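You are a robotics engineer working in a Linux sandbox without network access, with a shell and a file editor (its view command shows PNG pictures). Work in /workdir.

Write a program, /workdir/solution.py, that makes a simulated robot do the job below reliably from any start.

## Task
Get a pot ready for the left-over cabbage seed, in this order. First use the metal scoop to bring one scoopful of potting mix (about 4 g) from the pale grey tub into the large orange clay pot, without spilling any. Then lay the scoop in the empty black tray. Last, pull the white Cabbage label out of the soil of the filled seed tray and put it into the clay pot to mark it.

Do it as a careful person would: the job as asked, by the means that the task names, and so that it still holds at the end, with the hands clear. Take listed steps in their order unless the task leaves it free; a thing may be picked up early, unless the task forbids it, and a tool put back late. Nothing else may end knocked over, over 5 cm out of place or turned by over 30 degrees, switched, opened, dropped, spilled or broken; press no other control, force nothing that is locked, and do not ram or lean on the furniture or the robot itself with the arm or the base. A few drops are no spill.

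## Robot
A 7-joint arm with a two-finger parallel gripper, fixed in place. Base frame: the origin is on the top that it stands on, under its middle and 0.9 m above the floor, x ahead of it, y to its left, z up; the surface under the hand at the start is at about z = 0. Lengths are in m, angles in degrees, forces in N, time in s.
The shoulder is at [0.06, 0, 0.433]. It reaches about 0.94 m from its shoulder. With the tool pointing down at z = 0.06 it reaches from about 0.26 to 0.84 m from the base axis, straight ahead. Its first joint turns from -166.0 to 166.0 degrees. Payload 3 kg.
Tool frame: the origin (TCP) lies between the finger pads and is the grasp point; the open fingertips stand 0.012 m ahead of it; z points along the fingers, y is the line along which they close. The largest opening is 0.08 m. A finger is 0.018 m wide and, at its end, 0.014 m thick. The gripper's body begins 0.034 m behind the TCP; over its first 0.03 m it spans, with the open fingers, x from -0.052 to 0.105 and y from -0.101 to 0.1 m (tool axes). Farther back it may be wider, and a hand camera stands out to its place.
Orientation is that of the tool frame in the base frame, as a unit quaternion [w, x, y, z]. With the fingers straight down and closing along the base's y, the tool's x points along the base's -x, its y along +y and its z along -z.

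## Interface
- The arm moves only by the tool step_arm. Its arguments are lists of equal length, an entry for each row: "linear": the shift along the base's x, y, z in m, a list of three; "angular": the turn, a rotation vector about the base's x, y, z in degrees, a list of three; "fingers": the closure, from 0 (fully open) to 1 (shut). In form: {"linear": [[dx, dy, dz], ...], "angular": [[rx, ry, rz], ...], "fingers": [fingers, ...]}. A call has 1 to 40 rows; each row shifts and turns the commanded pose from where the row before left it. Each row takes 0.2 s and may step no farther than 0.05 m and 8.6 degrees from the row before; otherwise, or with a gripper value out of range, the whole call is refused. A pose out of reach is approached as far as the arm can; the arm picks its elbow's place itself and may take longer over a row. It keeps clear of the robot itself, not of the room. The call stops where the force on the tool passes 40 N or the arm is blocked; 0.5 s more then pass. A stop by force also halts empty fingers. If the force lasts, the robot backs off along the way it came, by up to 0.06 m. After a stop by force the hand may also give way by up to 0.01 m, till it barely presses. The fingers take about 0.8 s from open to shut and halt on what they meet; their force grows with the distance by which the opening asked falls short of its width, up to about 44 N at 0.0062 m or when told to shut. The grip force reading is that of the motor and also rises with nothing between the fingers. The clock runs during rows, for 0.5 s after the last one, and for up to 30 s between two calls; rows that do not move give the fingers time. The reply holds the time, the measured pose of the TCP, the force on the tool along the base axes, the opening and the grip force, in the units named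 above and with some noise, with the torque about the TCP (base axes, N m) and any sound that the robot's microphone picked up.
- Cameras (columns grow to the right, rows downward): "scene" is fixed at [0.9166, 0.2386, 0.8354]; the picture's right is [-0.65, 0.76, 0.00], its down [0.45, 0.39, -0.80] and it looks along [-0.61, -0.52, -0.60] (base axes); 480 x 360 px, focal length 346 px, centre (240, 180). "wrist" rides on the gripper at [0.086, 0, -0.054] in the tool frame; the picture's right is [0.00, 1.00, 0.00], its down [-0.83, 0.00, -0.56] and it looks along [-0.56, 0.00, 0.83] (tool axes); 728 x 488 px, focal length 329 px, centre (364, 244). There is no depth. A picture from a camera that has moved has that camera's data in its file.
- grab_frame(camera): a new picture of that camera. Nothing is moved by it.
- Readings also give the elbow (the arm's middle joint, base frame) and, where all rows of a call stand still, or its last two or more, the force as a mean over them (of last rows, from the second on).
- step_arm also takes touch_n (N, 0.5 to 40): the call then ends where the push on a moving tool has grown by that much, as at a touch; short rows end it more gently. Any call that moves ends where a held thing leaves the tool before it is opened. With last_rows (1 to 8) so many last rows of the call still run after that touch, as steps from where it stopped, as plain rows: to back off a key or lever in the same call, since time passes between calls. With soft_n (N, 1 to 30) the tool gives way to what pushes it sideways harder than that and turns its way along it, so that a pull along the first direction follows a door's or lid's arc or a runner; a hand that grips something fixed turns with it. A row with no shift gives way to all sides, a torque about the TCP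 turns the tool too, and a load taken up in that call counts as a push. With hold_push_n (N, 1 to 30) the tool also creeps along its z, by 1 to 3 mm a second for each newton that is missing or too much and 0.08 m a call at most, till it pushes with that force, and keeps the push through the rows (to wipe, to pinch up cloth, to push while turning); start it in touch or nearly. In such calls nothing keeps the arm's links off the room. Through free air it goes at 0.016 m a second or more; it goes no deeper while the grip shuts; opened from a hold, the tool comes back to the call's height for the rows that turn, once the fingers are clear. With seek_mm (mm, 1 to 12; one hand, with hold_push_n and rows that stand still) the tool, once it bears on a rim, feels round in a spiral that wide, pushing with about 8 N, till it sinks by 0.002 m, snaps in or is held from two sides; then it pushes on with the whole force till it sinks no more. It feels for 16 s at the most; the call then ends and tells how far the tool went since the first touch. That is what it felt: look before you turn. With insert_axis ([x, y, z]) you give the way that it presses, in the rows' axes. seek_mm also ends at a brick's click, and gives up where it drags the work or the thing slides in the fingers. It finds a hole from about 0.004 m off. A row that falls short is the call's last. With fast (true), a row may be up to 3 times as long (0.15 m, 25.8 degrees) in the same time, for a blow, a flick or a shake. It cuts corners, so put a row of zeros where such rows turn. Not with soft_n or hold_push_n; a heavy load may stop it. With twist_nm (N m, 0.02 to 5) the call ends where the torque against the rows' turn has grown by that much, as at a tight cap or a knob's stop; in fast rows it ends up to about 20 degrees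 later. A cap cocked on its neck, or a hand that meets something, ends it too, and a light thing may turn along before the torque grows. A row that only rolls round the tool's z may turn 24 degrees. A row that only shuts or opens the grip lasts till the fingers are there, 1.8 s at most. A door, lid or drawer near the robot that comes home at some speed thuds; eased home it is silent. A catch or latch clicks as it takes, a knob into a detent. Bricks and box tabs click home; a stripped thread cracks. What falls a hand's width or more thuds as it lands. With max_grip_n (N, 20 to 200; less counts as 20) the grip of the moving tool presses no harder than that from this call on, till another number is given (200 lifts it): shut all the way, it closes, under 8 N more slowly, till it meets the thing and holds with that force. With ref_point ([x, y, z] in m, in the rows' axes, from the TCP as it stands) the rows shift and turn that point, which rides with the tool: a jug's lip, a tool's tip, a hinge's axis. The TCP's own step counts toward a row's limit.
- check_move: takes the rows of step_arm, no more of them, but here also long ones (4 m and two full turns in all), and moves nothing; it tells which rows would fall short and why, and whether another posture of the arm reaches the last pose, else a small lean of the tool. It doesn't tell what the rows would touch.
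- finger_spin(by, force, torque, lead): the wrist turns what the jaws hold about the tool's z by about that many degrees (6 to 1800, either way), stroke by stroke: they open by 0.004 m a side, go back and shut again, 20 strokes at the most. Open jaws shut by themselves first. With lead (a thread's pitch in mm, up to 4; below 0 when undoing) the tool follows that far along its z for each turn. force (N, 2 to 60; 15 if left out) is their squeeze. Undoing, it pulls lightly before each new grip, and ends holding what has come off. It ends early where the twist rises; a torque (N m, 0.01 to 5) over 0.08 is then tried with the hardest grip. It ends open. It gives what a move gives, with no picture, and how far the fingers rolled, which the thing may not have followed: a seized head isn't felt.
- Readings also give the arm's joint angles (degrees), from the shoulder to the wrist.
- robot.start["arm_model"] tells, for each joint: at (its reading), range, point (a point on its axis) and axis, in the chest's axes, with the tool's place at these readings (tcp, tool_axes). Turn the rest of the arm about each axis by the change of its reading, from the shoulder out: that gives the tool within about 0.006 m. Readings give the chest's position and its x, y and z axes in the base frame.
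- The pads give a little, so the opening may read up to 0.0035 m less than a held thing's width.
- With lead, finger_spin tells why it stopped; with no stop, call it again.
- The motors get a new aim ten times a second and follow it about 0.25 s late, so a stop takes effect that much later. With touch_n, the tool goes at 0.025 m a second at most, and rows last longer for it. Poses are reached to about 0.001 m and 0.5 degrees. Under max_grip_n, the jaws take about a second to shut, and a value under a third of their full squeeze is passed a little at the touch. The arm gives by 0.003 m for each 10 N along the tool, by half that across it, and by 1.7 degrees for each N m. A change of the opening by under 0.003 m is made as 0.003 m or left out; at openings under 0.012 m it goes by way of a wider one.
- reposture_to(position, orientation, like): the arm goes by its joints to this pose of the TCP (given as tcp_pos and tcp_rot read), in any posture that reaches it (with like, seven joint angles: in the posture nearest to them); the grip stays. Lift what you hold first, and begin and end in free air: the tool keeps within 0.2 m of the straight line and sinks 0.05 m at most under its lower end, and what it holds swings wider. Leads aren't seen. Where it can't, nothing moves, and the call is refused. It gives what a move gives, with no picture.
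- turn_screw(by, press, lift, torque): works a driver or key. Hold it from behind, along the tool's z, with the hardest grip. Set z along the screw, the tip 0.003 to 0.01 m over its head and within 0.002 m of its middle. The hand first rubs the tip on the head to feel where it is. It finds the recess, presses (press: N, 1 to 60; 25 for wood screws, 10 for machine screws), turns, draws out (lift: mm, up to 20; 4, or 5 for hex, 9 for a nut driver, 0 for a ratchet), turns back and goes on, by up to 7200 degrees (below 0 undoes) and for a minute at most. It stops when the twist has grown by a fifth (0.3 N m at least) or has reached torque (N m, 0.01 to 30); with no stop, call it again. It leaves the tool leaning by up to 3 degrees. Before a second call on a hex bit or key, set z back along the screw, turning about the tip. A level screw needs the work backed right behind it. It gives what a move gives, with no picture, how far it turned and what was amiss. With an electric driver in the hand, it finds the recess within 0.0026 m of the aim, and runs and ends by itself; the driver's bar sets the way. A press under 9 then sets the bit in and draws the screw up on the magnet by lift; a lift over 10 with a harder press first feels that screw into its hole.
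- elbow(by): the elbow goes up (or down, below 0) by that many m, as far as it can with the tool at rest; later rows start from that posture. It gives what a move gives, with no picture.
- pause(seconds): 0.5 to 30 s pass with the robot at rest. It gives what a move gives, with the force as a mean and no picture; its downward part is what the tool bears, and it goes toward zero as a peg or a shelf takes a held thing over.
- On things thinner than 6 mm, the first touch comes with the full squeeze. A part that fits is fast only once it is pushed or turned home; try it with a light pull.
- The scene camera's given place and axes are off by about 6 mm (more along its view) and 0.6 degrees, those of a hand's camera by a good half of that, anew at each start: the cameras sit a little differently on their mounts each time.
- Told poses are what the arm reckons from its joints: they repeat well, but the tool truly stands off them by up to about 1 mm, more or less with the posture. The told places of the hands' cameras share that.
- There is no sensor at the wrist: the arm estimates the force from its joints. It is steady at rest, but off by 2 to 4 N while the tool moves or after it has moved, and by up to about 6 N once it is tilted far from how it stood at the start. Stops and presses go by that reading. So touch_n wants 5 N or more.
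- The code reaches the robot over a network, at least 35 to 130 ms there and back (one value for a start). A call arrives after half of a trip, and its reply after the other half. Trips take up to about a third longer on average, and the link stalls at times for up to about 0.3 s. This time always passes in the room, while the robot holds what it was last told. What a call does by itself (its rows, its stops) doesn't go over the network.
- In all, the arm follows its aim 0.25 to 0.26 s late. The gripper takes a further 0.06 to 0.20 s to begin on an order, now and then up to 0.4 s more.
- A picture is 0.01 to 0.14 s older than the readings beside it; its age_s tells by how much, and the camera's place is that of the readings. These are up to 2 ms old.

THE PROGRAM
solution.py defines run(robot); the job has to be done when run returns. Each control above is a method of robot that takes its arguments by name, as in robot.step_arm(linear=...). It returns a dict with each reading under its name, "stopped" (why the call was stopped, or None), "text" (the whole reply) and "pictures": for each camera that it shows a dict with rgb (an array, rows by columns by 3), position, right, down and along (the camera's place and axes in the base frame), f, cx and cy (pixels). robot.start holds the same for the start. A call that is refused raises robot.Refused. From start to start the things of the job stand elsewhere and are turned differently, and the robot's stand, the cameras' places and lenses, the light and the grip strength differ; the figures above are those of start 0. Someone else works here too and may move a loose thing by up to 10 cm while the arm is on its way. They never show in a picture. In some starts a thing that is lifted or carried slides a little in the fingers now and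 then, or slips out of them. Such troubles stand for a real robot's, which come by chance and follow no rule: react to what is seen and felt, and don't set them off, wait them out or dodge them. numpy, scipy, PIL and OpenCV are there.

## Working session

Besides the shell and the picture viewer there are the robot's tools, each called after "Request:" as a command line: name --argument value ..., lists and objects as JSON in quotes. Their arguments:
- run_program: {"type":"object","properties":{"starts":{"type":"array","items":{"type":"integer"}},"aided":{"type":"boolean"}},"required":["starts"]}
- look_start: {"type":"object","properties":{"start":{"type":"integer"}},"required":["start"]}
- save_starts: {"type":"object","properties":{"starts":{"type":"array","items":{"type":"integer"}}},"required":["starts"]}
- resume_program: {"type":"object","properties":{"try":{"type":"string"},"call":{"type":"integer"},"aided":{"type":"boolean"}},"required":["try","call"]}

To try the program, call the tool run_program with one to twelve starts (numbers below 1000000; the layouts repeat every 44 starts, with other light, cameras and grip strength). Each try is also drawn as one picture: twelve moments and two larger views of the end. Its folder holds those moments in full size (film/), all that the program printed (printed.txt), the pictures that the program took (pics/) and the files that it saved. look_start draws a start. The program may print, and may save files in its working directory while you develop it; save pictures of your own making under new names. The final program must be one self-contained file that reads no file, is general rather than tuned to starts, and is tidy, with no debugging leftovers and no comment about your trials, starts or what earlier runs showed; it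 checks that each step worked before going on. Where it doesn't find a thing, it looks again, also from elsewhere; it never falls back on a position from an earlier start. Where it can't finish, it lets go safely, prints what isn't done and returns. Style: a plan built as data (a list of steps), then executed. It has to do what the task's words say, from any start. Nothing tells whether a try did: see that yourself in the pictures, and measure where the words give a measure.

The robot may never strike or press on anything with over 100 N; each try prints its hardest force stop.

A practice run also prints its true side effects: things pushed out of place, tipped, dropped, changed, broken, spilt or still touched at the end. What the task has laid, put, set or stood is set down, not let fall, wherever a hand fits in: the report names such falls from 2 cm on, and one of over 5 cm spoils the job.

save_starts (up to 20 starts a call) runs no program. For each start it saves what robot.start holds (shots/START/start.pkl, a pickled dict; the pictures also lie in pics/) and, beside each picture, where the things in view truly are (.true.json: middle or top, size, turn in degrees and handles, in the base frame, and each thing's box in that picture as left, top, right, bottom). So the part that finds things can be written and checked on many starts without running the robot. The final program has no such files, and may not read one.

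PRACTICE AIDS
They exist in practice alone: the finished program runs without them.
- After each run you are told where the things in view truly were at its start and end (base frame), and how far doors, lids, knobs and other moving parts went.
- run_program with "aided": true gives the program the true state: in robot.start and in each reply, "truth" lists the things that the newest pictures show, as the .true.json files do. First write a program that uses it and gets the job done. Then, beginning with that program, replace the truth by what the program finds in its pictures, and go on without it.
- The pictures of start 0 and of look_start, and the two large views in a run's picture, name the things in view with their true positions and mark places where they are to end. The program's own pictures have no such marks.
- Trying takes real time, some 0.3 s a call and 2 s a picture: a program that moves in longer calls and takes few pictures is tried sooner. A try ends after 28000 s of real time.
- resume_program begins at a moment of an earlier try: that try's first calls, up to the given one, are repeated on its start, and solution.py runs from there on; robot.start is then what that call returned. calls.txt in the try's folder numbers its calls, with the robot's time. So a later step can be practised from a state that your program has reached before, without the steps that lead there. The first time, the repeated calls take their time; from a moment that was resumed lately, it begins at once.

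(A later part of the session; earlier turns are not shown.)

View /tmp/m.png

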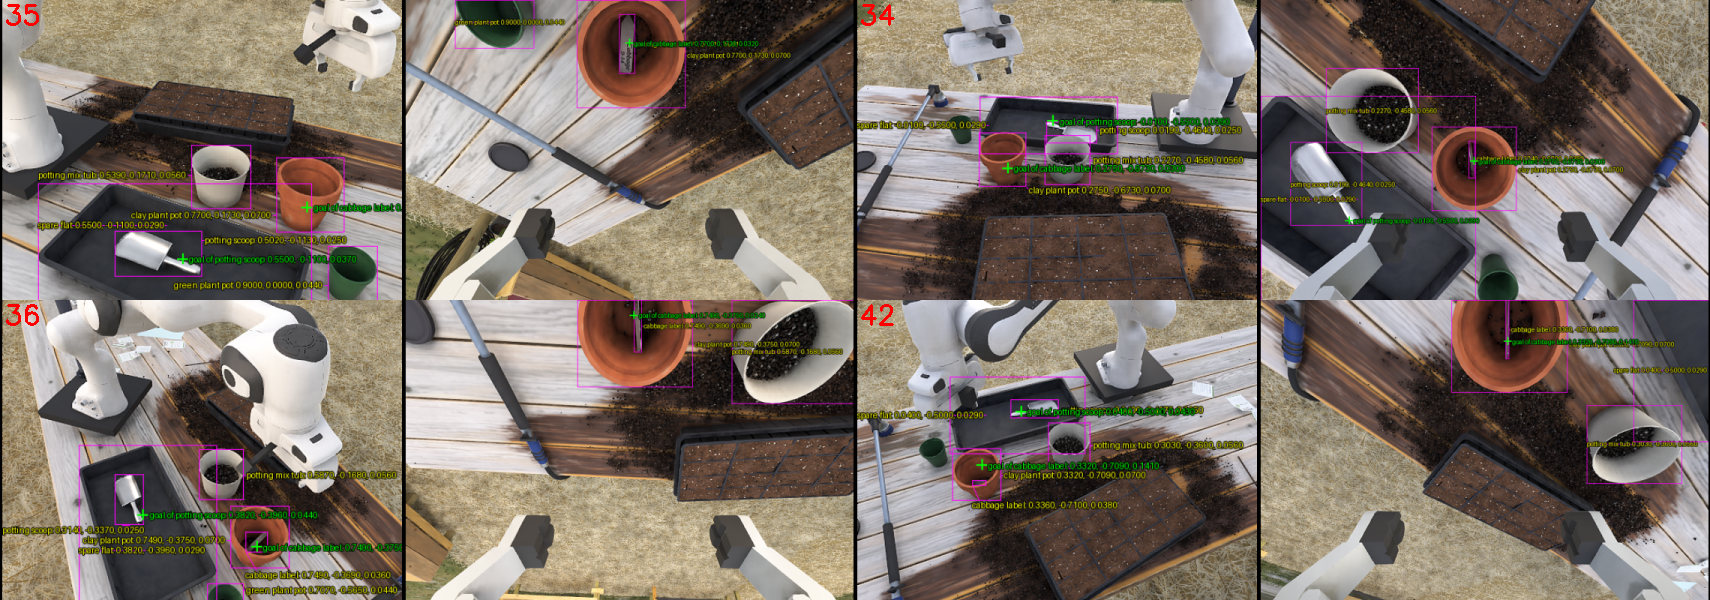

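Request:
run_program --starts '[101,146,191,236,281,326,371,416,461,506,551,596]'

```text
start 101: the program ran to its end; ended at 367 s after 253 calls; force stops 0; side effects: none; picture: runs/036_start101/film.png
truly, at the start (base frame, m): potting scoop middle [0.329, 0.105, 0.021], turned 10.0 degrees; potting mix tub middle [0.594, -0.068, 0.056], turned -37.0 degrees; clay plant pot middle [0.792, -0.272, 0.07], turned -119.0 degrees; spare flat middle [0.382, -0.325, 0.029], turned -45.0 degrees; cabbage label middle [0.917, 0.123, 0.09], turned -36.0 degrees; cabbage cell insert middle [0.698, 0.224, 0.043], turned -36.0 degrees; cabbage seed tray middle [0.698, 0.224, 0.029], turned -36.0 degrees
truly, at the end (base frame, m): potting scoop middle [0.345, -0.295, 0.025], turned -46.0 degrees; potting mix tub middle [0.594, -0.068, 0.056], turned -37.0 degrees; clay plant pot middle [0.792, -0.272, 0.07], turned -119.0 degrees; spare flat middle [0.382, -0.325, 0.029], turned -45.0 degrees; cabbage label middle [0.793, -0.27, 0.039], turned 49.0 degrees; green plant pot middle [0.707, -0.495, 0.044], turned -45.0 degrees
truly, parts that move: wand valve turns from 0 (shut) to 90 (open) degrees: -0 at the start, -0 to -0 on the way, -0 at the end
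(w 7.0 h 26) (w 6.5 h 29) (w 6.4 h 31) (w 3.5 h 33) Done.

start 146: the program ran to its end; ended at 636 s after 445 calls; force stops 0; side effects: none; picture: runs/036_start146/film.png
truly, at the start (base frame, m): potting scoop middle [0.23, -0.043, 0.021], turned -117.0 degrees; potting mix tub middle [0.556, -0.253, 0.056], turned 140.0 degrees; clay plant pot middle [0.799, -0.482, 0.07], turned 2.0 degrees; spare flat middle [0.382, -0.467, 0.029], turned -45.0 degrees; cabbage label middle [0.917, -0.018, 0.09], turned -36.0 degrees; cabbage cell insert middle [0.698, 0.083, 0.043], turned -36.0 degrees; cabbage seed tray middle [0.698, 0.083, 0.029], turned -36.0 degrees
truly, at the end (base frame, m): potting scoop middle [0.366, -0.028, 0.021], turned -132.0 degrees; potting mix tub middle [0.556, -0.252, 0.056], turned 139.0 degrees; clay plant pot middle [0.799, -0.482, 0.07], turned 2.0 degrees; spare flat middle [0.382, -0.467, 0.029], turned -45.0 degrees; cabbage label middle [0.917, -0.018, 0.09], turned -36.0 degrees; cabbage cell insert middle [0.698, 0.083, 0.043], turned -36.0 degrees
(w 5.0 h 26) (w 2.3 h 27) (w 3.2 h 25) (w 6.3 h 24) (w 2.3 h 26) (w 5.4 h 25) (w 2.6 h 26) (w 5.2 h 24) fill_scoop: the scoop has shifted in the fingers
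bring_scoop_into_reach: the scoop is not to be seen
bring_scoop_into_reach: the scoop is not to be seen
bring_scoop_into_reach: the scoop is not to be seen
bring_scoop_into_reach: the scoop is not to be seen
Not done: things found, scoop within reach, scoop in hand, scoop filled, mix in the pot, scoop empty, scoop in the tray, label within reach, label in hand, label in the pot, seed tray in its place, hand clear

start 191: the program ran to its end; ended at 469 s after 322 calls; force stops 0; side effects: none; picture: runs/036_start191/film.png
truly, at the start (base frame, m): potting scoop middle [0.315, 0.062, 0.021], turned 144.0 degrees; potting mix tub middle [0.394, -0.435, 0.056], turned 167.0 degrees; clay plant pot middle [0.396, -0.75, 0.07], turned -5.0 degrees; spare flat middle [0.09, -0.45, 0.029], turned -90.0 degrees; cabbage label middle [0.785, -0.512, 0.09], turned -81.0 degrees; cabbage cell insert middle [0.702, -0.285, 0.043], turned -81.0 degrees
truly, at the end (base frame, m): potting scoop middle [0.092, -0.403, 0.025], turned -90.0 degrees; potting mix tub middle [0.394, -0.435, 0.056], turned 167.0 degrees; clay plant pot middle [0.396, -0.75, 0.07], turned -5.0 degrees; spare flat middle [0.09, -0.45, 0.029], turned -90.0 degrees; cabbage label middle [0.398, -0.75, 0.033], turned -20.0 degrees; green plant pot middle [0.2, -0.8, 0.044], turned -90.0 degrees
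truly, parts that move: wand valve turns from 0 (shut) to 90 (open) degrees: -0 at the start, -0 to -0 on the way, -0 at the end
survey: not found: pot
take_scoop: it slipped out of the fingers
(w 4.9 h 26) (w 2.7 h 27) (w 4.2 h 25) Done.

start 236: the program ran to its end; ended at 487 s after 309 calls; force stops 0; side effects: scoop on the floor; picture: runs/036_start236/film.png
truly, at the start (base frame, m): potting scoop middle [0.35, -0.113, 0.021], turned -135.0 degrees; potting mix tub middle [0.315, -0.414, 0.056], turned -155.0 degrees; clay plant pot middle [0.29, -0.654, 0.07], turned -98.0 degrees; spare flat middle [0.04, -0.5, 0.029], turned -90.0 degrees; cabbage label middle [0.735, -0.562, 0.09], turned -81.0 degrees
truly, at the end (base frame, m): potting mix tub middle [0.315, -0.414, 0.056], turned -155.0 degrees; clay plant pot middle [0.29, -0.654, 0.07], turned -98.0 degrees; spare flat middle [0.04, -0.5, 0.029], turned -90.0 degrees; cabbage label middle [0.735, -0.562, 0.09], turned -81.0 degrees
(w 7.2 h 26) (w 2.5 h 29) fill_scoop: it slipped out of the fingers
bring_scoop_into_reach: the scoop is not to be seen
survey: not found: scoop
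survey: not found: scoop
survey: not found: scoop
Not done: things found, scoop within reach, scoop in hand, scoop filled, mix in the pot, scoop empty, scoop in the tray, label within reach, label in hand, label in the pot, seed tray in its place, hand clear

start 281: the program ran to its end; ended at 210 s after 152 calls; force stops 0; side effects: none; picture: runs/036_start281/film.png
truly, at the start (base frame, m): potting scoop middle [0.275, 0.108, 0.021], turned 15.0 degrees; potting mix tub middle [0.607, 0.204, 0.056], turned -166.0 degrees; clay plant pot middle [0.855, 0.164, 0.07], turned -157.0 degrees; spare flat middle [0.6, -0.11, 0.029], turned 0.0 degrees; cabbage label middle [0.662, 0.585, 0.09], turned 9.0 degrees; cabbage cell insert middle [0.435, 0.502, 0.043], turned 9.0 degrees
truly, at the end (base frame, m): potting scoop middle [0.516, -0.116, 0.025], turned 0.0 degrees; potting mix tub middle [0.607, 0.204, 0.056], turned -166.0 degrees; clay plant pot middle [0.855, 0.164, 0.07], turned -157.0 degrees; spare flat middle [0.6, -0.11, 0.029], turned 0.0 degrees; cabbage label middle [0.854, 0.165, 0.034], turned 151.0 degrees; green plant pot middle [0.95, 0.0, 0.044], turned 0.0 degrees
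truly, parts that move: wand valve turns from 0 (shut) to 90 (open) degrees: -0 at the start, -0 to -0 on the way, -0 at the end
(w 4.3 h 26) Done.

start 326: the program ran to its end; ended at 207 s after 149 calls; force stops 0; side effects: none; picture: runs/036_start326/film.png
truly, at the start (base frame, m): potting scoop middle [0.271, 0.044, 0.021], turned 93.0 degrees; potting mix tub middle [0.585, 0.183, 0.056], turned 73.0 degrees; clay plant pot middle [0.915, 0.204, 0.07], turned -56.0 degrees; spare flat middle [0.6, -0.11, 0.029], turned 0.0 degrees; cabbage label middle [0.662, 0.585, 0.09], turned 9.0 degrees
truly, at the end (base frame, m): potting scoop middle [0.503, -0.116, 0.025], turned 0.0 degrees; potting mix tub middle [0.585, 0.183, 0.056], turned 73.0 degrees; clay plant pot middle [0.915, 0.204, 0.07], turned -56.0 degrees; spare flat middle [0.6, -0.11, 0.029], turned 0.0 degrees; cabbage label middle [0.911, 0.207, 0.029], turned -165.0 degrees; green plant pot middle [0.95, 0.0, 0.044], turned 0.0 degrees
truly, parts that move: wand valve turns from 0 (shut) to 90 (open) degrees: -0 at the start, -0 to -0 on the way, -0 at the end
(w 4.0 h 26) Done.

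start 371: the program ran to its end; ended at 476 s after 337 calls; force stops 1, the hardest at 40 N; side effects: none; picture: runs/036_start371/film.png
truly, at the start (base frame, m): potting scoop middle [0.264, -0.03, 0.021], turned 98.0 degrees; potting mix tub middle [0.612, 0.21, 0.056], turned -98.0 degrees; clay plant pot middle [0.928, 0.204, 0.07], turned -45.0 degrees; spare flat middle [0.65, -0.11, 0.029], turned 0.0 degrees; cabbage label middle [0.712, 0.585, 0.09], turned 9.0 degrees
truly, at the end (base frame, m): potting scoop middle [0.685, -0.078, 0.025], turned -165.0 degrees; potting mix tub middle [0.612, 0.21, 0.056], turned -98.0 degrees; clay plant pot middle [0.928, 0.204, 0.07], turned -45.0 degrees; spare flat middle [0.65, -0.11, 0.029], turned 0.0 degrees; cabbage cell insert middle [0.493, 0.5, 0.043], turned 9.0 degrees
truly, parts that move: wand valve turns from 0 (shut) to 90 (open) degrees: -0 at the start, -0 to -0 on the way, -0 at the end
(w 4.8 h 26) (w 3.2 h 27) (w 2.1 h 26) (w 4.1 h 24) Done.

start 416: the program ran to its end; ended at 379 s after 291 calls; force stops 0; side effects: none; picture: runs/036_start416/film.png
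truly, at the start (base frame, m): potting scoop middle [0.285, 0.217, 0.021], turned 129.0 degrees; potting mix tub middle [0.54, 0.202, 0.056], turned 88.0 degrees; clay plant pot middle [0.806, 0.238, 0.07], turned 179.0 degrees; spare flat middle [0.6, -0.06, 0.029], turned 0.0 degrees; cabbage label middle [0.662, 0.635, 0.09], turned 9.0 degrees
truly, at the end (base frame, m): potting scoop middle [0.512, -0.064, 0.025], turned -1.0 degrees; potting mix tub middle [0.54, 0.202, 0.056], turned 88.0 degrees; clay plant pot middle [0.806, 0.238, 0.07], turned 179.0 degrees; spare flat middle [0.6, -0.06, 0.029], turned 0.0 degrees; cabbage cell insert middle [0.434, 0.55, 0.043], turned 9.0 degrees
truly, parts that move: wand valve turns from 0 (shut) to 90 (open) degrees: -0 at the start, -0 to -0 on the way, -0 at the end
bring_scoop_into_reach: the scoop was not where it had been
(w 4.0 h 26) pull_label: the label is wedged in the soil
Done.

start 461: the program ran to its end; ended at 427 s after 281 calls; force stops 0; side effects: none; picture: runs/036_start461/film.png
truly, at the start (base frame, m): potting scoop middle [0.21, -0.023, 0.021], turned 101.0 degrees; potting mix tub middle [0.345, -0.484, 0.056], turned -86.0 degrees; clay plant pot middle [0.304, -0.698, 0.07], turned 169.0 degrees; spare flat middle [0.04, -0.5, 0.029], turned -90.0 degrees; cabbage label middle [0.735, -0.562, 0.09], turned -81.0 degrees
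truly, at the end (base frame, m): potting scoop middle [0.042, -0.41, 0.025], turned -91.0 degrees; potting mix tub middle [0.345, -0.484, 0.056], turned -86.0 degrees; clay plant pot middle [0.304, -0.698, 0.07], turned 169.0 degrees; spare flat middle [0.04, -0.5, 0.029], turned -90.0 degrees; cabbage label middle [0.304, -0.693, 0.029], turned 46.0 degrees; green plant pot middle [0.15, -0.85, 0.044], turned -90.0 degrees
(w 5.1 h 26) (w 5.4 h 27) (w 5.0 h 28) (w 4.7 h 29) Done.

start 506: the program ran to its end; ended at 260 s after 179 calls; force stops 0; side effects: none; picture: runs/036_start506/film.png
truly, at the start (base frame, m): potting scoop middle [0.158, 0.269, 0.021], turned -25.0 degrees; potting mix tub middle [0.474, 0.258, 0.056], turned 0.0 degrees; clay plant pot middle [0.871, 0.305, 0.07], turned 26.0 degrees; spare flat middle [0.55, -0.06, 0.029], turned 0.0 degrees; cabbage label middle [0.612, 0.635, 0.09], turned 9.0 degrees
truly, at the end (base frame, m): potting scoop middle [0.498, -0.058, 0.025], turned 0.0 degrees; potting mix tub middle [0.474, 0.258, 0.056], turned 0.0 degrees; clay plant pot middle [0.871, 0.305, 0.07], turned 26.0 degrees; spare flat middle [0.55, -0.06, 0.029], turned 0.0 degrees; cabbage label middle [0.863, 0.283, 0.045], turned -112.0 degrees
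truly, parts that move: wand valve turns from 0 (shut) to 90 (open) degrees: -0 at the start, -0 to -0 on the way, -0 at the end
(w 7.2 h 26) (w 3.9 h 29) Done.

start 551: the program ran to its end; ended at 455 s after 308 calls; force stops 0; side effects: none; picture: runs/036_start551/film.png
truly, at the start (base frame, m): potting scoop middle [0.37, 0.248, 0.021], turned -94.0 degrees; potting mix tub middle [0.593, 0.198, 0.056], turned 109.0 degrees; clay plant pot middle [0.918, 0.221, 0.07], turned -137.0 degrees; spare flat middle [0.6, -0.06, 0.029], turned 0.0 degrees; cabbage label middle [0.662, 0.635, 0.09], turned 9.0 degrees
truly, at the end (base frame, m): potting scoop middle [0.518, -0.097, 0.025], turned 15.0 degrees; potting mix tub middle [0.593, 0.198, 0.056], turned 109.0 degrees; clay plant pot middle [0.918, 0.221, 0.07], turned -137.0 degrees; spare flat middle [0.6, -0.06, 0.029], turned 0.0 degrees; cabbage label middle [0.933, 0.225, 0.041], turned 5.0 degrees; green plant pot middle [0.95, 0.05, 0.044], turned 0.0 degrees; watering wand middle [1.139, 0.213, 0.058], turned 0.0 degrees; wand valve middle [1.106, 0.497, 0.054], turned to -0.0 degrees (shut 0.0, open 90.0)
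truly, parts that move: wand valve turns from 0 (shut) to 90 (open) degrees: -0 at the start, -0 to -0 on the way, -0 at the end
bring_scoop_into_reach: the scoop was not where it had been
take_scoop: it slipped out of the fingers
take_scoop: it slipped out of the fingers
(w 7.8 h 26) (w 4.8 h 29) (w 4.5 h 30) pull_label: it slipped out of the fingers
Done.

start 596: the program ran to its end; ended at 389 s after 309 calls; force stops 0; side effects: none; picture: runs/036_start596/film.png
truly, at the start (base frame, m): potting scoop middle [0.185, -0.078, 0.021], turned -129.0 degrees; potting mix tub middle [0.55, -0.365, 0.056], turned 122.0 degrees; clay plant pot middle [0.741, -0.462, 0.07], turned 129.0 degrees; spare flat middle [0.382, -0.537, 0.029], turned -45.0 degrees; cabbage label middle [0.917, -0.089, 0.09], turned -36.0 degrees
truly, at the end (base frame, m): potting scoop middle [0.467, -0.57, 0.025], turned 150.0 degrees; potting mix tub middle [0.55, -0.365, 0.056], turned 122.0 degrees; clay plant pot middle [0.741, -0.462, 0.07], turned 129.0 degrees; spare flat middle [0.382, -0.537, 0.029], turned -45.0 degrees; cabbage cell insert middle [0.705, 0.008, 0.043], turned -36.0 degrees
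truly, parts that move: wand valve turns from 0 (shut) to 90 (open) degrees: -0 at the start, -0 to -0 on the way, -0 at the end
take_scoop: it slipped out of the fingers
(w 3.8 h 26) pull_label: the label is wedged in the soil
Done.
```

```bash
cd /workdir; grep -v '^   t' runs/036_start146/log.txt | cut -c1-170 | awk '/WEIGHT 5.2/{f=1} f' | head -90
```

```text
 WEIGHT 5.23 lip 0.0244 pic 108
## tip_out tub t 555.5 lip 0.0255
PIC 109
 hand [0.5212 -0.3094 0.1724 y63.1 p-8.8 r0.6] e0.89 t0.98 s0.75 grip [-0.0518  0.0002  0.0025] dip 20.8
 fitted tub [0.5557 -0.2516 0.0000 y0.0 p-0.0 r0.0] e0.83 t0.96 s0.43 moved 0.1
PIC 110
 hand [0.4992 -0.3534 0.1784 y62.8 p18.3 r0.5] e0.82 t0.98 s0.75 grip [-0.0519  0.0001  0.0028] dip 20.7
 fitted tub [0.5560 -0.2510 0.0000 y0.0 p-0.0 r0.0] e0.93 t0.97 s0.72 moved 0.7
PIC 111
 hand [0.4983 -0.3557 0.1593 y63.1 p-8.1 r-0.1] e0.90 t0.98 s0.75 grip [-0.0502  0.0001  0.004 ] dip 21.4
 load 0.00 g lip 0.00 pitch -8.1
PIC 112
 hand [0.4982 -0.3557 0.1594 y63.2 p-8.1 r-0.1] e0.90 t0.98 s0.75 grip [-0.0502  0.0002  0.0039] dip 21.4
!! fill_scoop: the scoop has shifted in the fingers
## put_back  t 578.5 lip 0.0255
## bring_scoop_into_reach  t 598.5 lip 0.0255
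!! bring_scoop_into_reach: the scoop is not to be seen
## survey  t 605.7 lip 0.0255
PIC 113
 found scoop [0.3506 -0.0437 0.0246 y47.5 p-0.0 r-8.4] e0.87 t0.97 s0.86
## bring_scoop_into_reach  t 606.8 lip 0.0255
!! bring_scoop_into_reach: the scoop is not to be seen
## survey  t 606.8 lip 0.0255
PIC 114
 found scoop [0.3506 -0.0437 0.0246 y47.6 p-0.0 r-8.2] e0.87 t0.97 s0.86
## bring_scoop_into_reach  t 621.7 lip 0.0255
!! bring_scoop_into_reach: the scoop is not to be seen
## survey  t 621.7 lip 0.0255
PIC 115
 found scoop [0.3506 -0.0437 0.0246 y47.5 p-0.0 r-8.3] e0.87 t0.98 s0.86
## bring_scoop_into_reach  t 635.9 lip 0.0255
!! bring_scoop_into_reach: the scoop is not to be seen
!! Not done: things found, scoop within reach, scoop in hand, scoop filled, mix in the pot, scoop empty, scoop in the tray, label within reach, label in hand, label in th
```

View /workdir/runs/036_start146/film.png

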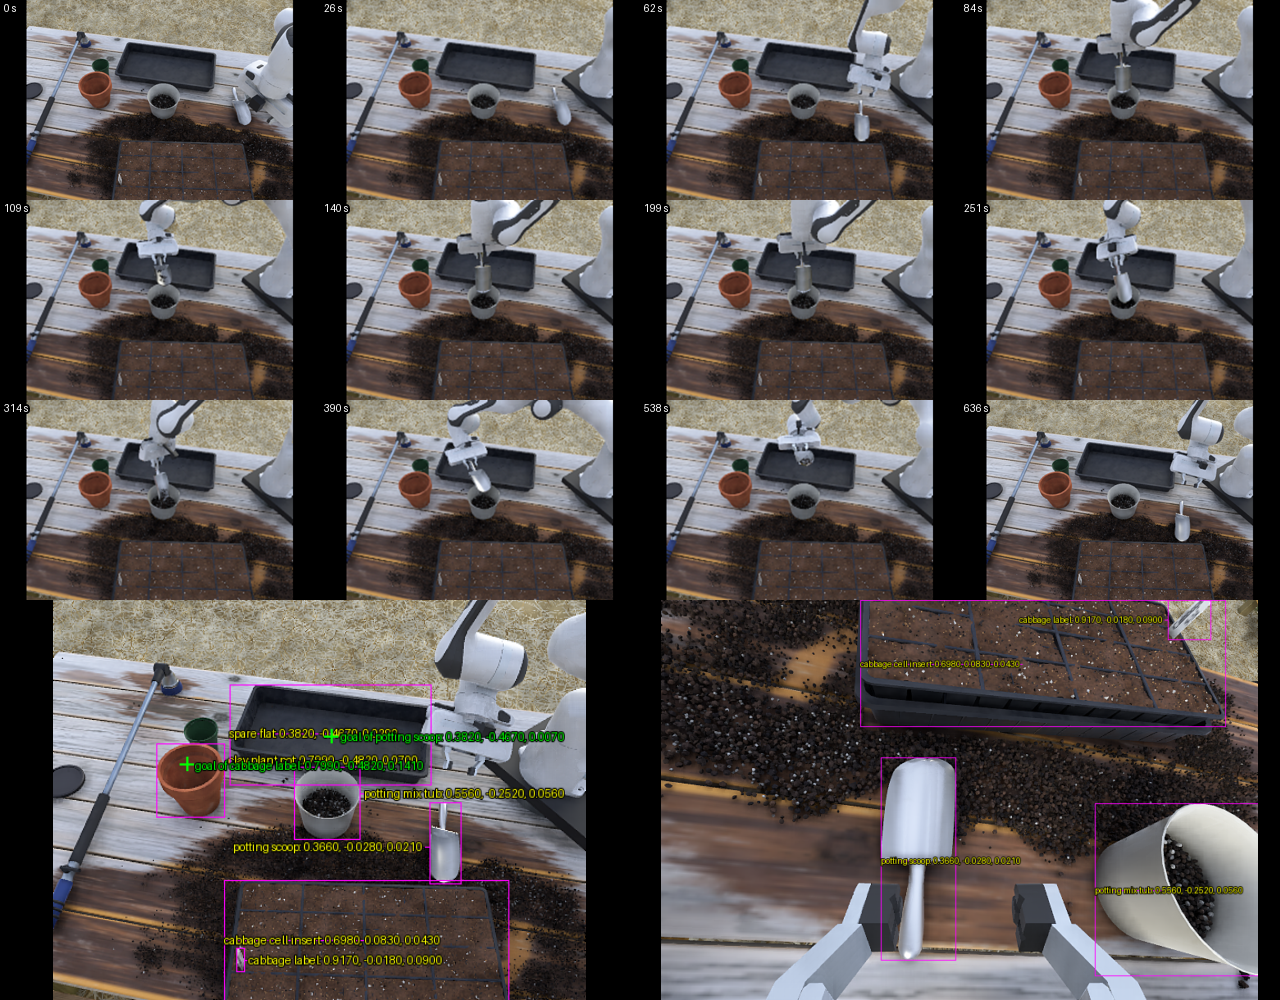

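```bash
cd /workdir && awk '/## put_back/{f=1} f' runs/036_start146/log.txt | cut -c1-200 | head -30; tail -25 runs/036_start146/calls.txt | cut -c1-200
```

```text
## put_back  t 578.5 lip 0.0255
   t 586.0 [0.3159, -0.0821, 0.1543] [-126.4, 41.6, 67.9, 169.3, 74.1, 18.8, -11.3] F [-0.8, 1.5, -3.5] w 0.0212  
   t 591.2 [0.3165, -0.0806, 0.038] [-113.6, 67.7, 44.5, 153.4, 73.5, 7.6, -30.8] F [-0.8, 0.8, 1.9] w 0.0212  
   t 593.2 [0.3165, -0.0819, 0.0259] [-112.8, 69.4, 42.8, 151.7, 72.8, 7.8, -31.6] F [0.9, -0.2, 5.9] w 0.0212  
   t 595.0 [0.3164, -0.0822, 0.0258] [-112.7, 69.3, 42.8, 151.7, 72.8, 7.8, -31.5] F [1.2, 0.7, 0.5] w 0.0432  
   t 597.0 [0.3163, -0.0812, 0.153] [-125.7, 41.5, 67.4, 169.0, 75.3, 18.9, -12.4] F [0.2, 0.7, -1.9] w 0.0432  
   t 598.5 [0.3171, -0.0819, 0.206] [-163.6, 8.1, 116.3, 173.7, 85.0, 50.4, -3.4] F [1.8, 0.7, -0.3] w 0.0432  
## bring_scoop_into_reach  t 598.5 lip 0.0255
!! bring_scoop_into_reach: the scoop is not to be seen
   t 605.7 [0.3179, -0.0825, 0.2079] [-163.9, 9.0, 116.3, 173.8, 84.4, 49.8, -2.9] F [0.5, 0.3, -0.6] w 0.0432  
## survey  t 605.7 lip 0.0255
   t 606.8 [0.3178, -0.0825, 0.2078] [-163.9, 9.0, 116.3, 173.8, 84.4, 49.8, -2.9] F [0.5, 0.3, -0.7] w 0.0432  
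PIC 113
 found scoop [0.3506 -0.0437 0.0246 y47.5 p-0.0 r-8.4] e0.87 t0.97 s0.86
## bring_scoop_into_reach  t 606.8 lip 0.0255
!! bring_scoop_into_reach: the scoop is not to be seen
## survey  t 606.8 lip 0.0255
   t 621.7 [0.3178, -0.0825, 0.2079] [-163.9, 9.0, 116.3, 173.8, 84.4, 49.8, -2.9] F [0.4, 0.4, -0.6] w 0.0432  
PIC 114
 found scoop [0.3506 -0.0437 0.0246 y47.6 p-0.0 r-8.2] e0.87 t0.97 s0.86
## bring_scoop_into_reach  t 621.7 lip 0.0255
!! bring_scoop_into_reach: the scoop is not to be seen
## survey  t 621.7 lip 0.0255
   t 635.9 [0.3178, -0.0825, 0.2079] [-163.9, 9.0, 116.3, 173.8, 84.4, 49.8, -2.9] F [0.5, 0.4, -0.5] w 0.0432  
PIC 115
 found scoop [0.3506 -0.0437 0.0246 y47.5 p-0.0 r-8.3] e0.87 t0.98 s0.86
## bring_scoop_into_reach  t 635.9 lip 0.0255
!! bring_scoop_into_reach: the scoop is not to be seen
!! Not done: things found, scoop within reach, scoop in hand, scoop filled, mix in the pot, scoop empty, scoop in the tray, label within reach, label in hand, label in the pot, seed tray in its place,
421 561.9 s pause
422 561.9 s grab_frame
423 566.0 s step_arm
424 570.3 s step_arm
425 571.4 s pause
426 576.3 s step_arm
427 577.4 s pause
428 577.4 s grab_frame
429 578.5 s pause
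430 578.6 s grab_frame
431 579.2 s check_move
432 586.0 s step_arm
433 586.0 s check_move
434 591.2 s step_arm
435 593.2 s step_arm
436 595.0 s step_arm
437 597.0 s step_arm
438 598.5 s step_arm
439 605.7 s step_arm
440 606.8 s pause
441 606.8 s grab_frame
442 621.7 s pause
443 621.7 s grab_frame
444 635.9 s pause
445 635.9 s grab_frame
```

```bash
cd /workdir && cat dev/mock.py | head -80; cat dev/resume.py; cat dev/lg.sh
```

```text
import os;os.environ['MOCK']='1'
import pickle,json,sys,numpy as np,runpy,time
from scipy.spatial.transform import Rotation
class Mock:
    class Refused(Exception):pass
    def __init__(s,start,g):
        s.g=g;s.start=pickle.load(open(f'/workdir/shots/{start}/start.pkl','rb'));T={}
        for c in('scene','wrist'):
            for t in json.load(open(f'/workdir/shots/{start}/pics/000_{c}.true.json'))['things']: T[t['name']]=t
        s.start['truth']=list(T.values());s.J=np.array(s.start['joint angles'],float);s.w=.08;s.t=0;s.trace=[]
    def reply(s):
        P=s.g['frames'](s.J[None])[0,7];x,y,z,w=Rotation.from_matrix(P[:3,:3]).as_quat()
        return {'stopped':None,'text':'','time_s':round(s.t,1),'tcp_pos':P[:3,3].round(4).tolist(),'tcp_rot':[w,x,y,z],'joint angles':s.J.round(1).tolist(),'ft_force':[0,0,0],'mean force':[0,0,0],'gripper_width':s.w,'finger_force':0,'pictures':{}}
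    def step_arm(s,linear,angular,fingers,**k):
        assert 1<=len(linear)<=40
        P=s.g['frames'](s.J[None])[0,7]
        for l,a in zip(linear,angular):
            m=3 if k.get('fast') else 1
            assert np.linalg.norm(l)<=.05*m and np.linalg.norm(a)<=8.6*m
            P=P.copy();P[:3,3]+=l;P[:3,:3]=Rotation.from_rotvec(a,degrees=True).as_matrix()@P[:3,:3]
            J,m=s.g['follow'](s.J[None],P[None],4);s.J=J[0];s.t+=.2;s.trace.append(s.J)
            if m[0]>.002:print('MOCK short',m);break
        s.w=max(.0215,.08*(1-fingers[-1]));s.t+=.5;return s.reply()
    def reposture_to(s,position,orientation,like):s.J=np.array(like);s.t+=3;s.trace.append(s.J);return s.reply()
    def check_move(s,**k):return {}
    def pause(s,seconds):s.t+=seconds;return s.reply()
    def grab_frame(s,camera):return {'pictures':{camera:s.start['pictures'][camera]}}
if __name__=='__main__':
    g=runpy.run_path('/workdir/solution.py')
    for st in sys.argv[1:]:
        t=time.time();g['run'](Mock(int(st),g));print('cpu',time.time()-t)


def resumed(robot, scene):
    r = robot.step_arm(linear=[[0, 0, 0]], angular=[[0, 0, 0]], fingers=[0.0])
    r = robot.pause(seconds=0.6)
    job = Job(robot)
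    job.arm.reading, job.arm.fingers = r, 0.0
    job.arm.aim = job.arm.pose
    job.scene = dict(scene)
    job.facts = {FOUND, POURED, LAID}
    return job


S12 = {'tub': shift(.543, -.233), 'pot': shift(.808, -.449), 'tray': placed((.454, -.541, 0), -45),
       'seed tray': placed((.769, .012, 0), -36), 'green pot': shift(.778, -.707)}
S29 = {'tub': shift(.6025, .1953), 'pot': shift(.910, .2212), 'tray': placed((.6018, -.0622, 0), 0),
       'seed tray': placed((.4369, .5489, 0), 9), 'green pot': shift(.9555, .0503)}
S19 = {'tub': shift(.6116, .2095), 'pot': shift(.928, .205), 'tray': placed((.65, -.109, 0), 0),
       'seed tray': placed((.485, .501, 0), 9), 'green pot': shift(1.0, 0)}
#!/bin/bash
# lg.sh run [from-pattern] : short log
sed -n "/${2:-.}/,\$p" /workdir/runs/$1/log.txt | awk '/^PIC/{p=$2;next} /^ load/{next} /^   t/{if(/stopped|left the/){sub(/\[[^]]*\] F/,"F");print substr($0,1,170)};next}{print p, substr($0,1,118)}'
```

```bash
cd /workdir && awk '/WEIGHT 7.2/{f=1} f' runs/036_start236/log.txt | cut -c1-200 | head -90; cat dev/slips.py
```

```text
 WEIGHT 7.20 lip 0.0260 pic 13
## tip_out tub t 83.8 lip 0.0288
   t 85.0 [0.4288, -0.3807, 0.1647] [-17.6, 51.1, -14.1, 94.5, -36.1, 89.6, -29.8] F [0.2, 0.0, 1.1] w 0.0213  
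   t 86.0 [0.429, -0.3807, 0.1648] [-17.6, 51.2, -14.1, 94.4, -36.1, 89.7, -29.7] F [0.2, 0.0, 1.1] w 0.0215  
PIC 14
 hand [0.3802 -0.3947 0.1712 y-163.2 p-9.8 r0.4] e0.88 t0.98 s0.74 grip [-0.0494  0.0003  0.0027] dip 30.4
 fitted tub [0.3149 -0.4149 0.0000 y0.0 p-0.0 r0.0] e0.75 t0.96 s0.54 moved 0.2
   t 89.2 [0.4714, -0.3679, 0.1964] [-23.7, 35.2, -9.4, 106.0, -28.2, 69.0, -32.2] F [-0.5, -1.1, -0.1] w 0.0213  
   t 90.2 [0.4714, -0.368, 0.1972] [-23.7, 35.2, -9.5, 105.9, -28.2, 69.2, -32.2] F [-0.4, 0.6, -1.6] w 0.0213  
PIC 15
 hand [0.4262 -0.3810 0.1795 y-163.0 p18.8 r0.5] e0.87 t0.98 s0.74 grip [-0.0492  0.0004  0.0022] dip 29.9
 fitted tub [0.3155 -0.4143 0.0000 y0.0 p-0.0 r0.0] e0.75 t0.95 s0.39 moved 0.8
   t 94.3 [0.4068, -0.3875, 0.2337] [-43.6, 21.3, -2.4, 118.6, -7.8, 59.0, -81.3] F [-0.2, -0.5, -0.7] w 0.0213  
   t 98.7 [0.4071, -0.3873, 0.2313] [-44.0, 48.5, 10.8, 84.1, -35.0, 111.9, -171.1] F [-0.1, -1.2, 0.7] w 0.0213  
   t 99.7 [0.4067, -0.3881, 0.232] [-44.1, 48.3, 10.7, 84.2, -35.0, 111.8, -171.1] F [1.7, 0.6, -0.7] w 0.0213  
   t 104.7 [0.4778, -0.3651, 0.1565] [-18.5, 56.5, -9.9, 83.5, -34.7, 95.4, -30.3] F [-2.5, 1.0, -0.1] w 0.0213  
   t 105.8 [0.4777, -0.3652, 0.1562] [-18.6, 56.4, -9.9, 83.6, -34.7, 95.3, -30.3] F [-2.9, 0.9, 1.0] w 0.0213  
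PIC 16
 hand [0.4292 -0.3792 0.1614 y-163.1 p-7.5 r0.7] e0.92 t0.98 s0.74 grip [-0.0491  0.0004  0.0021] dip 29.6
 load 0.00 g lip 0.00 pitch -7.5
   t 107.0 [0.4777, -0.3652, 0.1562] [-18.6, 56.4, -9.9, 83.6, -34.7, 95.3, -30.3] F [-2.8, 0.8, 0.9] w 0.0213  
PIC 17
 hand [0.4292 -0.3792 0.1613 y-163.1 p-7.5 r0.7] e0.92 t0.98 s0.74 grip [-0.0491  0.0004  0.0022] dip 29.7
## dig  t 107.0 lip 0.0288
   t 111.4 [0.4292, -0.3788, 0.1646] [-19.6, 51.6, -11.6, 93.1, -37.0, 92.0, -29.9] F [1.0, 1.7, 0.9] w 0.0213  
   t 112.6 [0.4293, -0.3787, 0.1654] [-19.6, 51.5, -11.6, 93.2, -37.1, 92.0, -29.9] F [-0.8, 0.2, 0.8] w 0.0213  
PIC 18
 hand [0.3809 -0.3926 0.1722 y-163.2 p-9.5 r-0.2] e0.92 t0.98 s0.74 grip [-0.0491  0.0003  0.002 ] dip 29.3
 fitted tub [0.3150 -0.4148 0.0000 y0.0 p-0.0 r0.0] e0.72 t0.96 s0.51 moved 0.7
   t 115.2 [0.395, -0.3895, 0.2869] [-41.2, 6.2, -7.9, 134.7, -0.7, 38.2, -64.7] F [0.4, 0.7, 1.2] w 0.0213  
   t 116.2 [0.3951, -0.3894, 0.2867] [-41.2, 6.3, -7.9, 134.7, -0.8, 38.2, -64.6] F [0.5, 0.7, 1.1] w 0.0213  
PIC 19
 hand [0.3712 -0.3960 0.2421 y-163.3 p60.5 r0.1] e0.74 t0.98 s0.75 grip [-0.0503  0.0001  0.0014] dip 28.7
 fitted tub [0.3152 -0.4141 0.0000 y0.0 p-0.0 r0.0] e0.71 t0.91 s0.24 moved 0.8
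   t 118.0 [0.3871, -0.3915, 0.2306] [-44.3, 12.4, -5.8, 137.8, 10.7, 26.9, -75.3] F [0.4, 1.2, 1.1] w 0.0213  
   t 122.7 [0.4227, -0.3804, 0.2009] [-21.1, 25.2, -20.0, 122.6, -18.0, 48.0, -43.2] F [-0.4, 0.4, -1.4] w 0.0213  
   t 127.3 [0.4543, -0.3703, 0.2656] [-4.1, 57.8, -27.1, 83.4, -37.6, 111.5, -42.5] F [-2.1, -1.1, -1.0] w 0.0213  
   t 128.4 [0.4539, -0.3707, 0.2654] [-4.1, 58.0, -27.1, 83.2, -37.6, 111.7, -42.7] F [-1.7, 1.2, -1.6] w 0.0213  
   t 129.5 [0.4542, -0.3706, 0.2657] [-4.1, 58.0, -27.2, 83.2, -37.7, 111.7, -42.7] F [-1.2, 1.0, -1.7] w 0.0213  
PIC 20
 hand [0.4110 -0.3830 0.2890 y-163.2 p-29.7 r0.6] e0.91 t0.98 s0.74 grip [-0.0491  0.0003  0.0021] dip 28.5
 load 2.26 g lip 0.91 pitch -29.7
   t 131.3 [0.4538, -0.3704, 0.266] [-4.0, 57.7, -27.1, 83.6, -37.8, 111.5, -42.6] F [-1.4, 1.1, -1.2] w 0.0213  
   t 132.3 [0.4538, -0.3703, 0.2658] [-4.1, 57.7, -27.1, 83.6, -37.7, 111.6, -42.5] F [-1.8, 0.5, -0.7] w 0.0213  
PIC 21
 hand [0.4105 -0.3828 0.2893 y-162.9 p-29.6 r0.4] e0.91 t0.98 s0.74 grip [-0.049   0.0004  0.0022] dip 28.5
 load 2.30 g lip 0.92 pitch -29.6
   t 134.0 [0.4539, -0.3703, 0.2657] [-4.1, 57.8, -27.1, 83.4, -37.7, 111.6, -42.5] F [-2.4, 0.3, -1.3] w 0.0213  
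   t 135.1 [0.4541, -0.3704, 0.2657] [-4.1, 57.9, -27.1, 83.3, -37.8, 111.7, -42.5] F [-2.1, 0.2, -0.1] w 0.0213  
PIC 22
 hand [0.4107 -0.3830 0.2890 y-163.2 p-29.6 r0.7] e0.91 t0.98 s0.74 grip [-0.0491  0.0003  0.0023] dip 28.4
 load 2.44 g lip 0.88 pitch -29.6
   t 136.8 [0.454, -0.3703, 0.2654] [-4.2, 58.0, -27.0, 83.2, -37.7, 111.8, -42.5] F [-1.0, -0.4, -0.6] w 0.0213  
   t 137.8 [0.454, -0.3705, 0.2655] [-4.2, 58.0, -27.1, 83.2, -37.7, 111.8, -42.5] F [-0.9, -0.3, -0.8] w 0.0213  
PIC 23
 hand [0.4108 -0.3830 0.2887 y-163.3 p-29.8 r1.0] e0.92 t0.98 s0.74 grip [-0.049   0.0003  0.0025] dip 28.5
 load 2.54 g lip 0.70 pitch -29.8
   t 139.5 [0.4546, -0.3706, 0.2649] [-4.3, 58.1, -27.0, 83.0, -37.6, 111.9, -42.5] F [-1.2, 0.1, -2.0] w 0.0213  
   t 140.6 [0.4537, -0.3707, 0.2657] [-4.2, 58.0, -27.1, 83.2, -37.7, 111.9, -42.4] F [-1.4, 0.8, -1.9] w 0.0213  
PIC 24
 hand [0.4107 -0.3830 0.2888 y-163.4 p-29.6 r1.2] e0.94 t0.98 s0.74 grip [-0.0491  0.0003  0.0024] dip 28.3
 load 2.51 g lip 0.62 pitch -29.6
   t 142.3 [0.4539, -0.3705, 0.2647] [-4.2, 57.9, -26.9, 83.4, -37.9, 111.6, -42.5] F [-1.0, 0.5, -1.6] w 0.0213  
   t 143.3 [0.4544, -0.3705, 0.2652] [-4.2, 57.8, -26.9, 83.4, -37.9, 111.6, -42.5] F [-0.1, 1.3, -1.8] w 0.0213  
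PIC 25
 hand [0.4108 -0.3833 0.2883 y-163.0 p-29.2 r0.9] e0.95 t0.98 s0.74 grip [-0.0491  0.0003  0.0024] dip 28.2
 load 2.43 g lip 0.46 pitch -29.2
   t 145.4 [0.454, -0.3704, 0.2657] [-4.2, 57.7, -26.9, 83.5, -37.9, 111.6, -42.6] F [-0.6, 0.1, 0.6] w 0.0213  
   t 146.5 [0.454, -0.3705, 0.2656] [-4.2, 57.7, -26.9, 83.5, -37.9, 111.6, -42.6] F [-0.6, -0.2, 0.1] w 0.0213  
PIC 26
 hand [0.4103 -0.3833 0.2885 y-162.9 p-29.3 r0.8] e0.93 t0.98 s0.74 grip [-0.0492  0.0003  0.0026] dip 28.2
 load 2.55 g lip 0.05 pitch -29.3
   t 148.2 [0.4676, -0.3663, 0.1811] [-8.4, 59.8, -22.5, 82.3, -29.8, 99.5, -36.5] F [-0.1, -0.2, -0.8] w 0.0213  
 WEIGHT 2.53 lip 0.0288 pic 26
## tip_out tub t 148.2 lip 0.0274
   t 149.4 [0.4303, -0.3778, 0.1645] [-10.3, 54.8, -22.5, 92.6, -29.9, 90.0, -34.7] F [-1.8, -0.2, 0.2] w 0.0213  
   t 150.5 [0.4303, -0.3779, 0.1646] [-10.3, 54.8, -22.5, 92.5, -29.9, 90.1, -34.7] F [-1.6, -0.1, 0.4] w 0.0213  
PIC 27
 hand [0.3818 -0.3918 0.1711 y-163.1 p-9.7 r-0.2] e0.93 t0.98 s0.74 grip [-0.0492  0.0003  0.0026] dip 28.0
 fitted tub [0.3149 -0.4148 0.0000 y0.0 p-0.0 r0.0] e0.70 t0.96 s0.52 moved 0.8
   t 153.6 [0.472, -0.3651, 0.1957] [-14.8, 38.1, -18.7, 104.1, -22.7, 70.7, -36.1] F [-1.5, 0.1, -1.2] w 0.0213  
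   t 154.6 [0.4721, -0.3653, 0.1958] [-14.7, 38.2, -18.7, 104.0, -22.7, 70.8, -36.1] F [-1.5, 0.1, -1.2] w 0.0213  
PIC 28
 hand [0.4267 -0.3783 0.1782 y-163.0 p18.2 r0.5] e0.86 t0.98 s0.74 grip [-0.0491  0.0004  0.0025] dip 27.7
 fitted tub [0.3150 -0.4142 0.0000 y0.0 p-0.0 r0.0] e0.80 t0.95 s0.44 moved 0.6
   t 158.8 [0.4074, -0.3854, 0.2329] [-33.8, 22.4, -11.8, 117.8, -5.8, 60.2, -83.1] F [-0.3, 2.0, -1.6] w 0.0213  
   t 163.1 [0.4069, -0.3858, 0.2314] [-37.2, 45.8, 2.1, 87.6, -31.3, 106.6, -174.2] F [-0.1, 0.1, -1.1] w 0.0213  
   t 164.2 [0.407, -0.3859, 0.231] [-37.2, 46.1, 2.1, 87.3, -31.3, 106.9, -174.5] F [0.2, 0.8, -0.6] w 0.0213  
   t 169.1 [0.4778, -0.3626, 0.1573] [-11.2, 59.4, -19.1, 82.1, -28.3, 95.4, -34.9] F [-1.2, 1.2, -0.6] w 0.0213  
   t 170.2 [0.4773, -0.363, 0.1574] [-11.3, 59.4, -19.1, 82.2, -28.3, 95.3, -34.8] F [-0.3, 1.2, -0.6] w 0.0213  
import re,glob,numpy as np,sys
for f in sorted(glob.glob('runs/0[12]*/log.txt'))+sorted(glob.glob('runs/0[3-9]*/log.txt')):
    prev=None;pin=None;step=''
    for l in open(f):
        if l.startswith('##'):step=l.split()[1]
        m=re.match(r'\s+t ([\d.]+) \[([^]]*)\] .* w ([\d.]+)(.*)',l)
        if not m:continue
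        t,p,w=float(m[1]),np.array(eval(m[2])),float(m[3])
        if prev and w<prev[2]-.008 and w>.0003 and np.linalg.norm(p-prev[1])<.006:pin=(t,p,w)
        if 'left the tool' in m[4] and pin:print(f[5:-8],step,'w',pin[2],'dt %.1f'%(t-pin[0]),'dz %.3f'%(p-pin[1])[2],'dxy %.3f'%np.linalg.norm((p-pin[1])[:2]))
        prev=(t,p,w)
```

View /workdir/runs/036_start236/film.png

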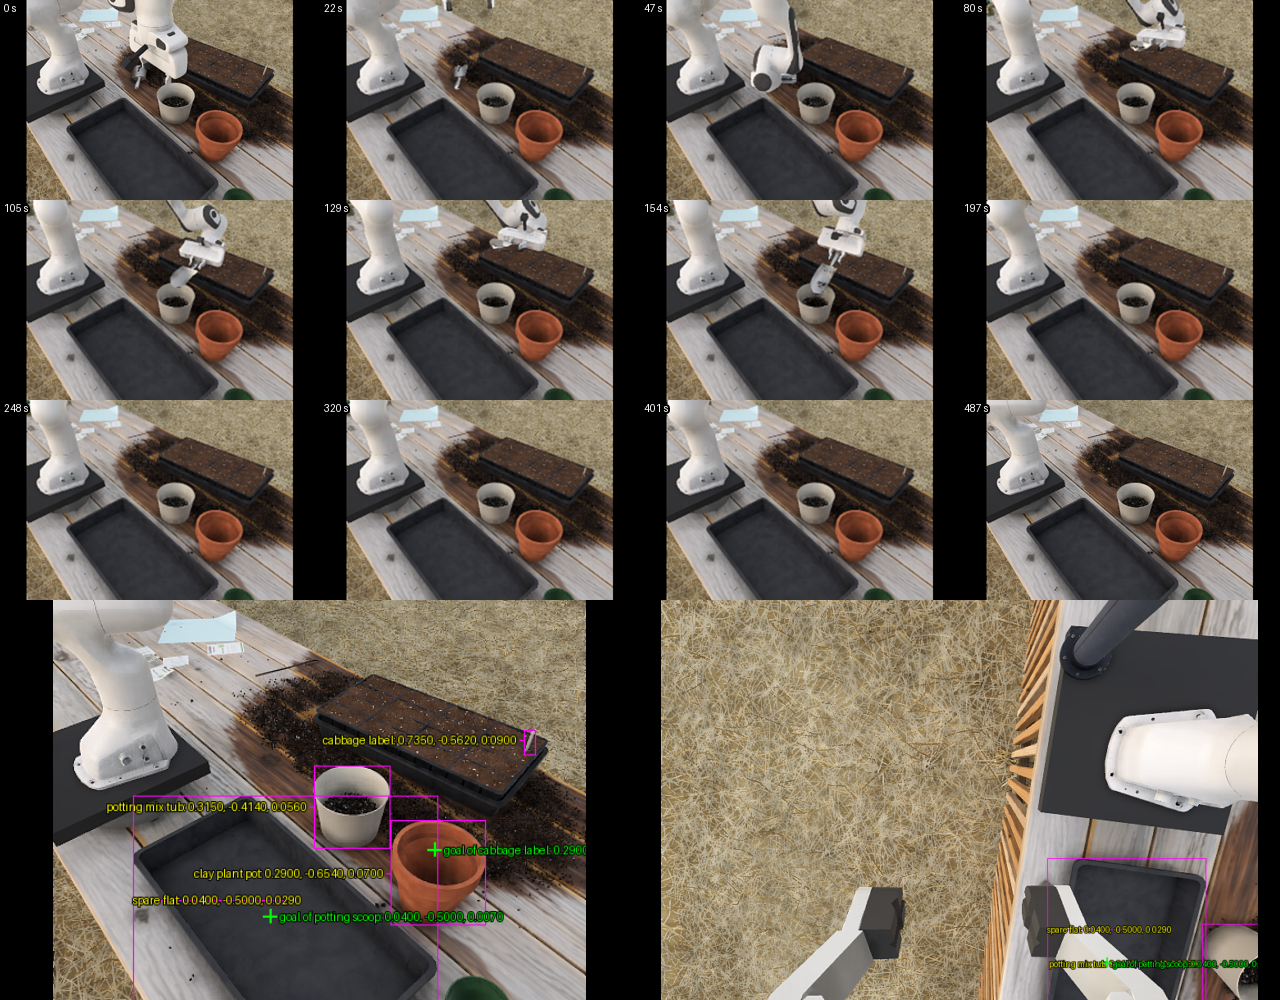

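```bash
cd /workdir && awk '/^   t 170.2/{f=1} f' runs/036_start236/log.txt | cut -c1-330 | head -22; python3 dev/slips.py
```

```text
   t 170.2 [0.4773, -0.363, 0.1574] [-11.3, 59.4, -19.1, 82.2, -28.3, 95.3, -34.8] F [-0.3, 1.2, -0.6] w 0.0213  
PIC 29
 hand [0.4286 -0.3774 0.1621 y-163.0 p-7.9 r0.1] e0.87 t0.98 s0.75 grip [-0.0493  0.0003  0.0028] dip 27.7
 load 0.00 g lip 0.02 pitch -7.9
   t 171.4 [0.4773, -0.363, 0.1574] [-11.3, 59.4, -19.1, 82.2, -28.3, 95.3, -34.8] F [-0.3, 1.2, -0.5] w 0.0213  
PIC 30
 hand [0.4286 -0.3774 0.1621 y-163.0 p-7.8 r0.1] e0.87 t0.98 s0.75 grip [-0.0493  0.0002  0.0027] dip 27.6
## dig  t 171.4 lip 0.0274
   t 179.2 [0.7143, -0.4111, 0.5628] [-29.0, 34.7, -6.9, 54.3, 8.1, 74.8, -37.3] F [-1.5, 0.5, 1.5] w 0.0 stopped in row 20: the held thing left the tool; the commanded pose is now the measured one 
!! fill_scoop: it slipped out of the fingers
   t 180.4 [0.7142, -0.4112, 0.5627] [-29.0, 34.7, -6.9, 54.3, 8.0, 74.8, -37.3] F [-1.3, 0.3, 1.4] w 0.0443  
## bring_scoop_into_reach  t 180.4 lip 0.0274
   t 183.6 [0.695, -0.3639, 0.2584] [-17.2, 47.4, -12.5, 74.1, -9.4, 64.0, -30.9] F [0.0, 0.0, 1.5] w 0.0443  
   t 184.7 [0.6941, -0.3635, 0.2581] [-17.2, 47.2, -12.5, 74.4, -9.4, 63.9, -30.9] F [-1.0, 1.4, 0.1] w 0.0443  
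PIC 31
 found scoop [0.7921 -0.4652 0.0246 y94.9 p0.5 r-17.9] e0.41 t0.01 s1.00
   t 186.9 [0.6884, -0.4353, 0.3189] [-29.6, 49.7, -4.1, 59.7, -8.8, 73.1, -76.8] F [-0.3, 1.0, 0.4] w 0.0443  
   t 188.1 [0.6883, -0.4353, 0.3191] [-29.5, 49.6, -4.2, 59.8, -8.8, 73.0, -76.6] F [-0.8, 0.4, 1.1] w 0.0443  
PIC 32
 found scoop [0.7549 -0.6126 0.0246 y116.3 p-0.5 r14.6] e0.27 t0.18 s2.00
   t 190.9 [0.759, -0.2929, 0.3944] [-8.2, 47.6, -9.8, 57.2, -30.4, 82.2, -76.4] F [0.3, 1.9, 1.1] w 0.0443  
   t 192.0 [0.7591, -0.2929, 0.3944] [-8.2, 47.6, -9.8, 57.2, -30.4, 82.2, -76.4] F [0.3, 2.2, 1.2] w 0.0443  
020_start3 pull_label w 0.0007 dt 1.4 dz 0.030 dxy 0.001
021_start0 take_scoop w 0.0213 dt 1.7 dz 0.107 dxy 0.017
021_start2 take_scoop w 0.0217 dt 1.3 dz 0.067 dxy 0.001
021_start2 pull_label w 0.001 dt 1.3 dz 0.031 dxy 0.002
021_start9 fetch_scoop w 0.0192 dt 85.7 dz 0.160 dxy 0.494
022_start19 fetch_scoop w 0.022 dt 1.3 dz 0.016 dxy 0.074
022_start19 take_scoop w 0.0216 dt 2.0 dz 0.111 dxy 0.000
022_start19 fetch_scoop w 0.0213 dt 2.3 dz 0.016 dxy 0.116
022_start3 pull_label w 0.0007 dt 1.6 dz 0.041 dxy 0.001
023_start14 take_scoop w 0.0218 dt 1.2 dz 0.067 dxy 0.001
023_start17 take_scoop w 0.0214 dt 1.2 dz 0.067 dxy 0.000
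023_start17 take_scoop w 0.0214 dt 1.3 dz 0.066 dxy 0.001
023_start19 take_scoop w 0.02 dt 1.2 dz 0.066 dxy 0.001
024_start12 dig w 0.0211 dt 9.0 dz 0.120 dxy 0.078
024_start23 pull_label w 0.0014 dt 1.6 dz 0.044 dxy 0.001
024_start25 pull_label w 0.0015 dt 1.7 dz 0.039 dxy 0.002
024_start28 fetch_scoop w 0.0213 dt 2.2 dz 0.015 dxy 0.066
027_start12 pull_label w 0.0012 dt 1.4 dz 0.039 dxy 0.002
036_start191 take_scoop w 0.0213 dt 1.2 dz 0.067 dxy 0.001
036_start236 dig w 0.0219 dt 128.1 dz 0.538 dxy 0.485
036_start551 take_scoop w 0.022 dt 1.5 dz 0.094 dxy 0.001
036_start551 take_scoop w 0.0206 dt 1.7 dz 0.103 dxy 0.000
036_start551 pull_label w 0.001 dt 2.2 dz 0.039 dxy 0.002
036_start596 take_scoop w 0.0216 dt 1.2 dz 0.067 dxy 0.000
```

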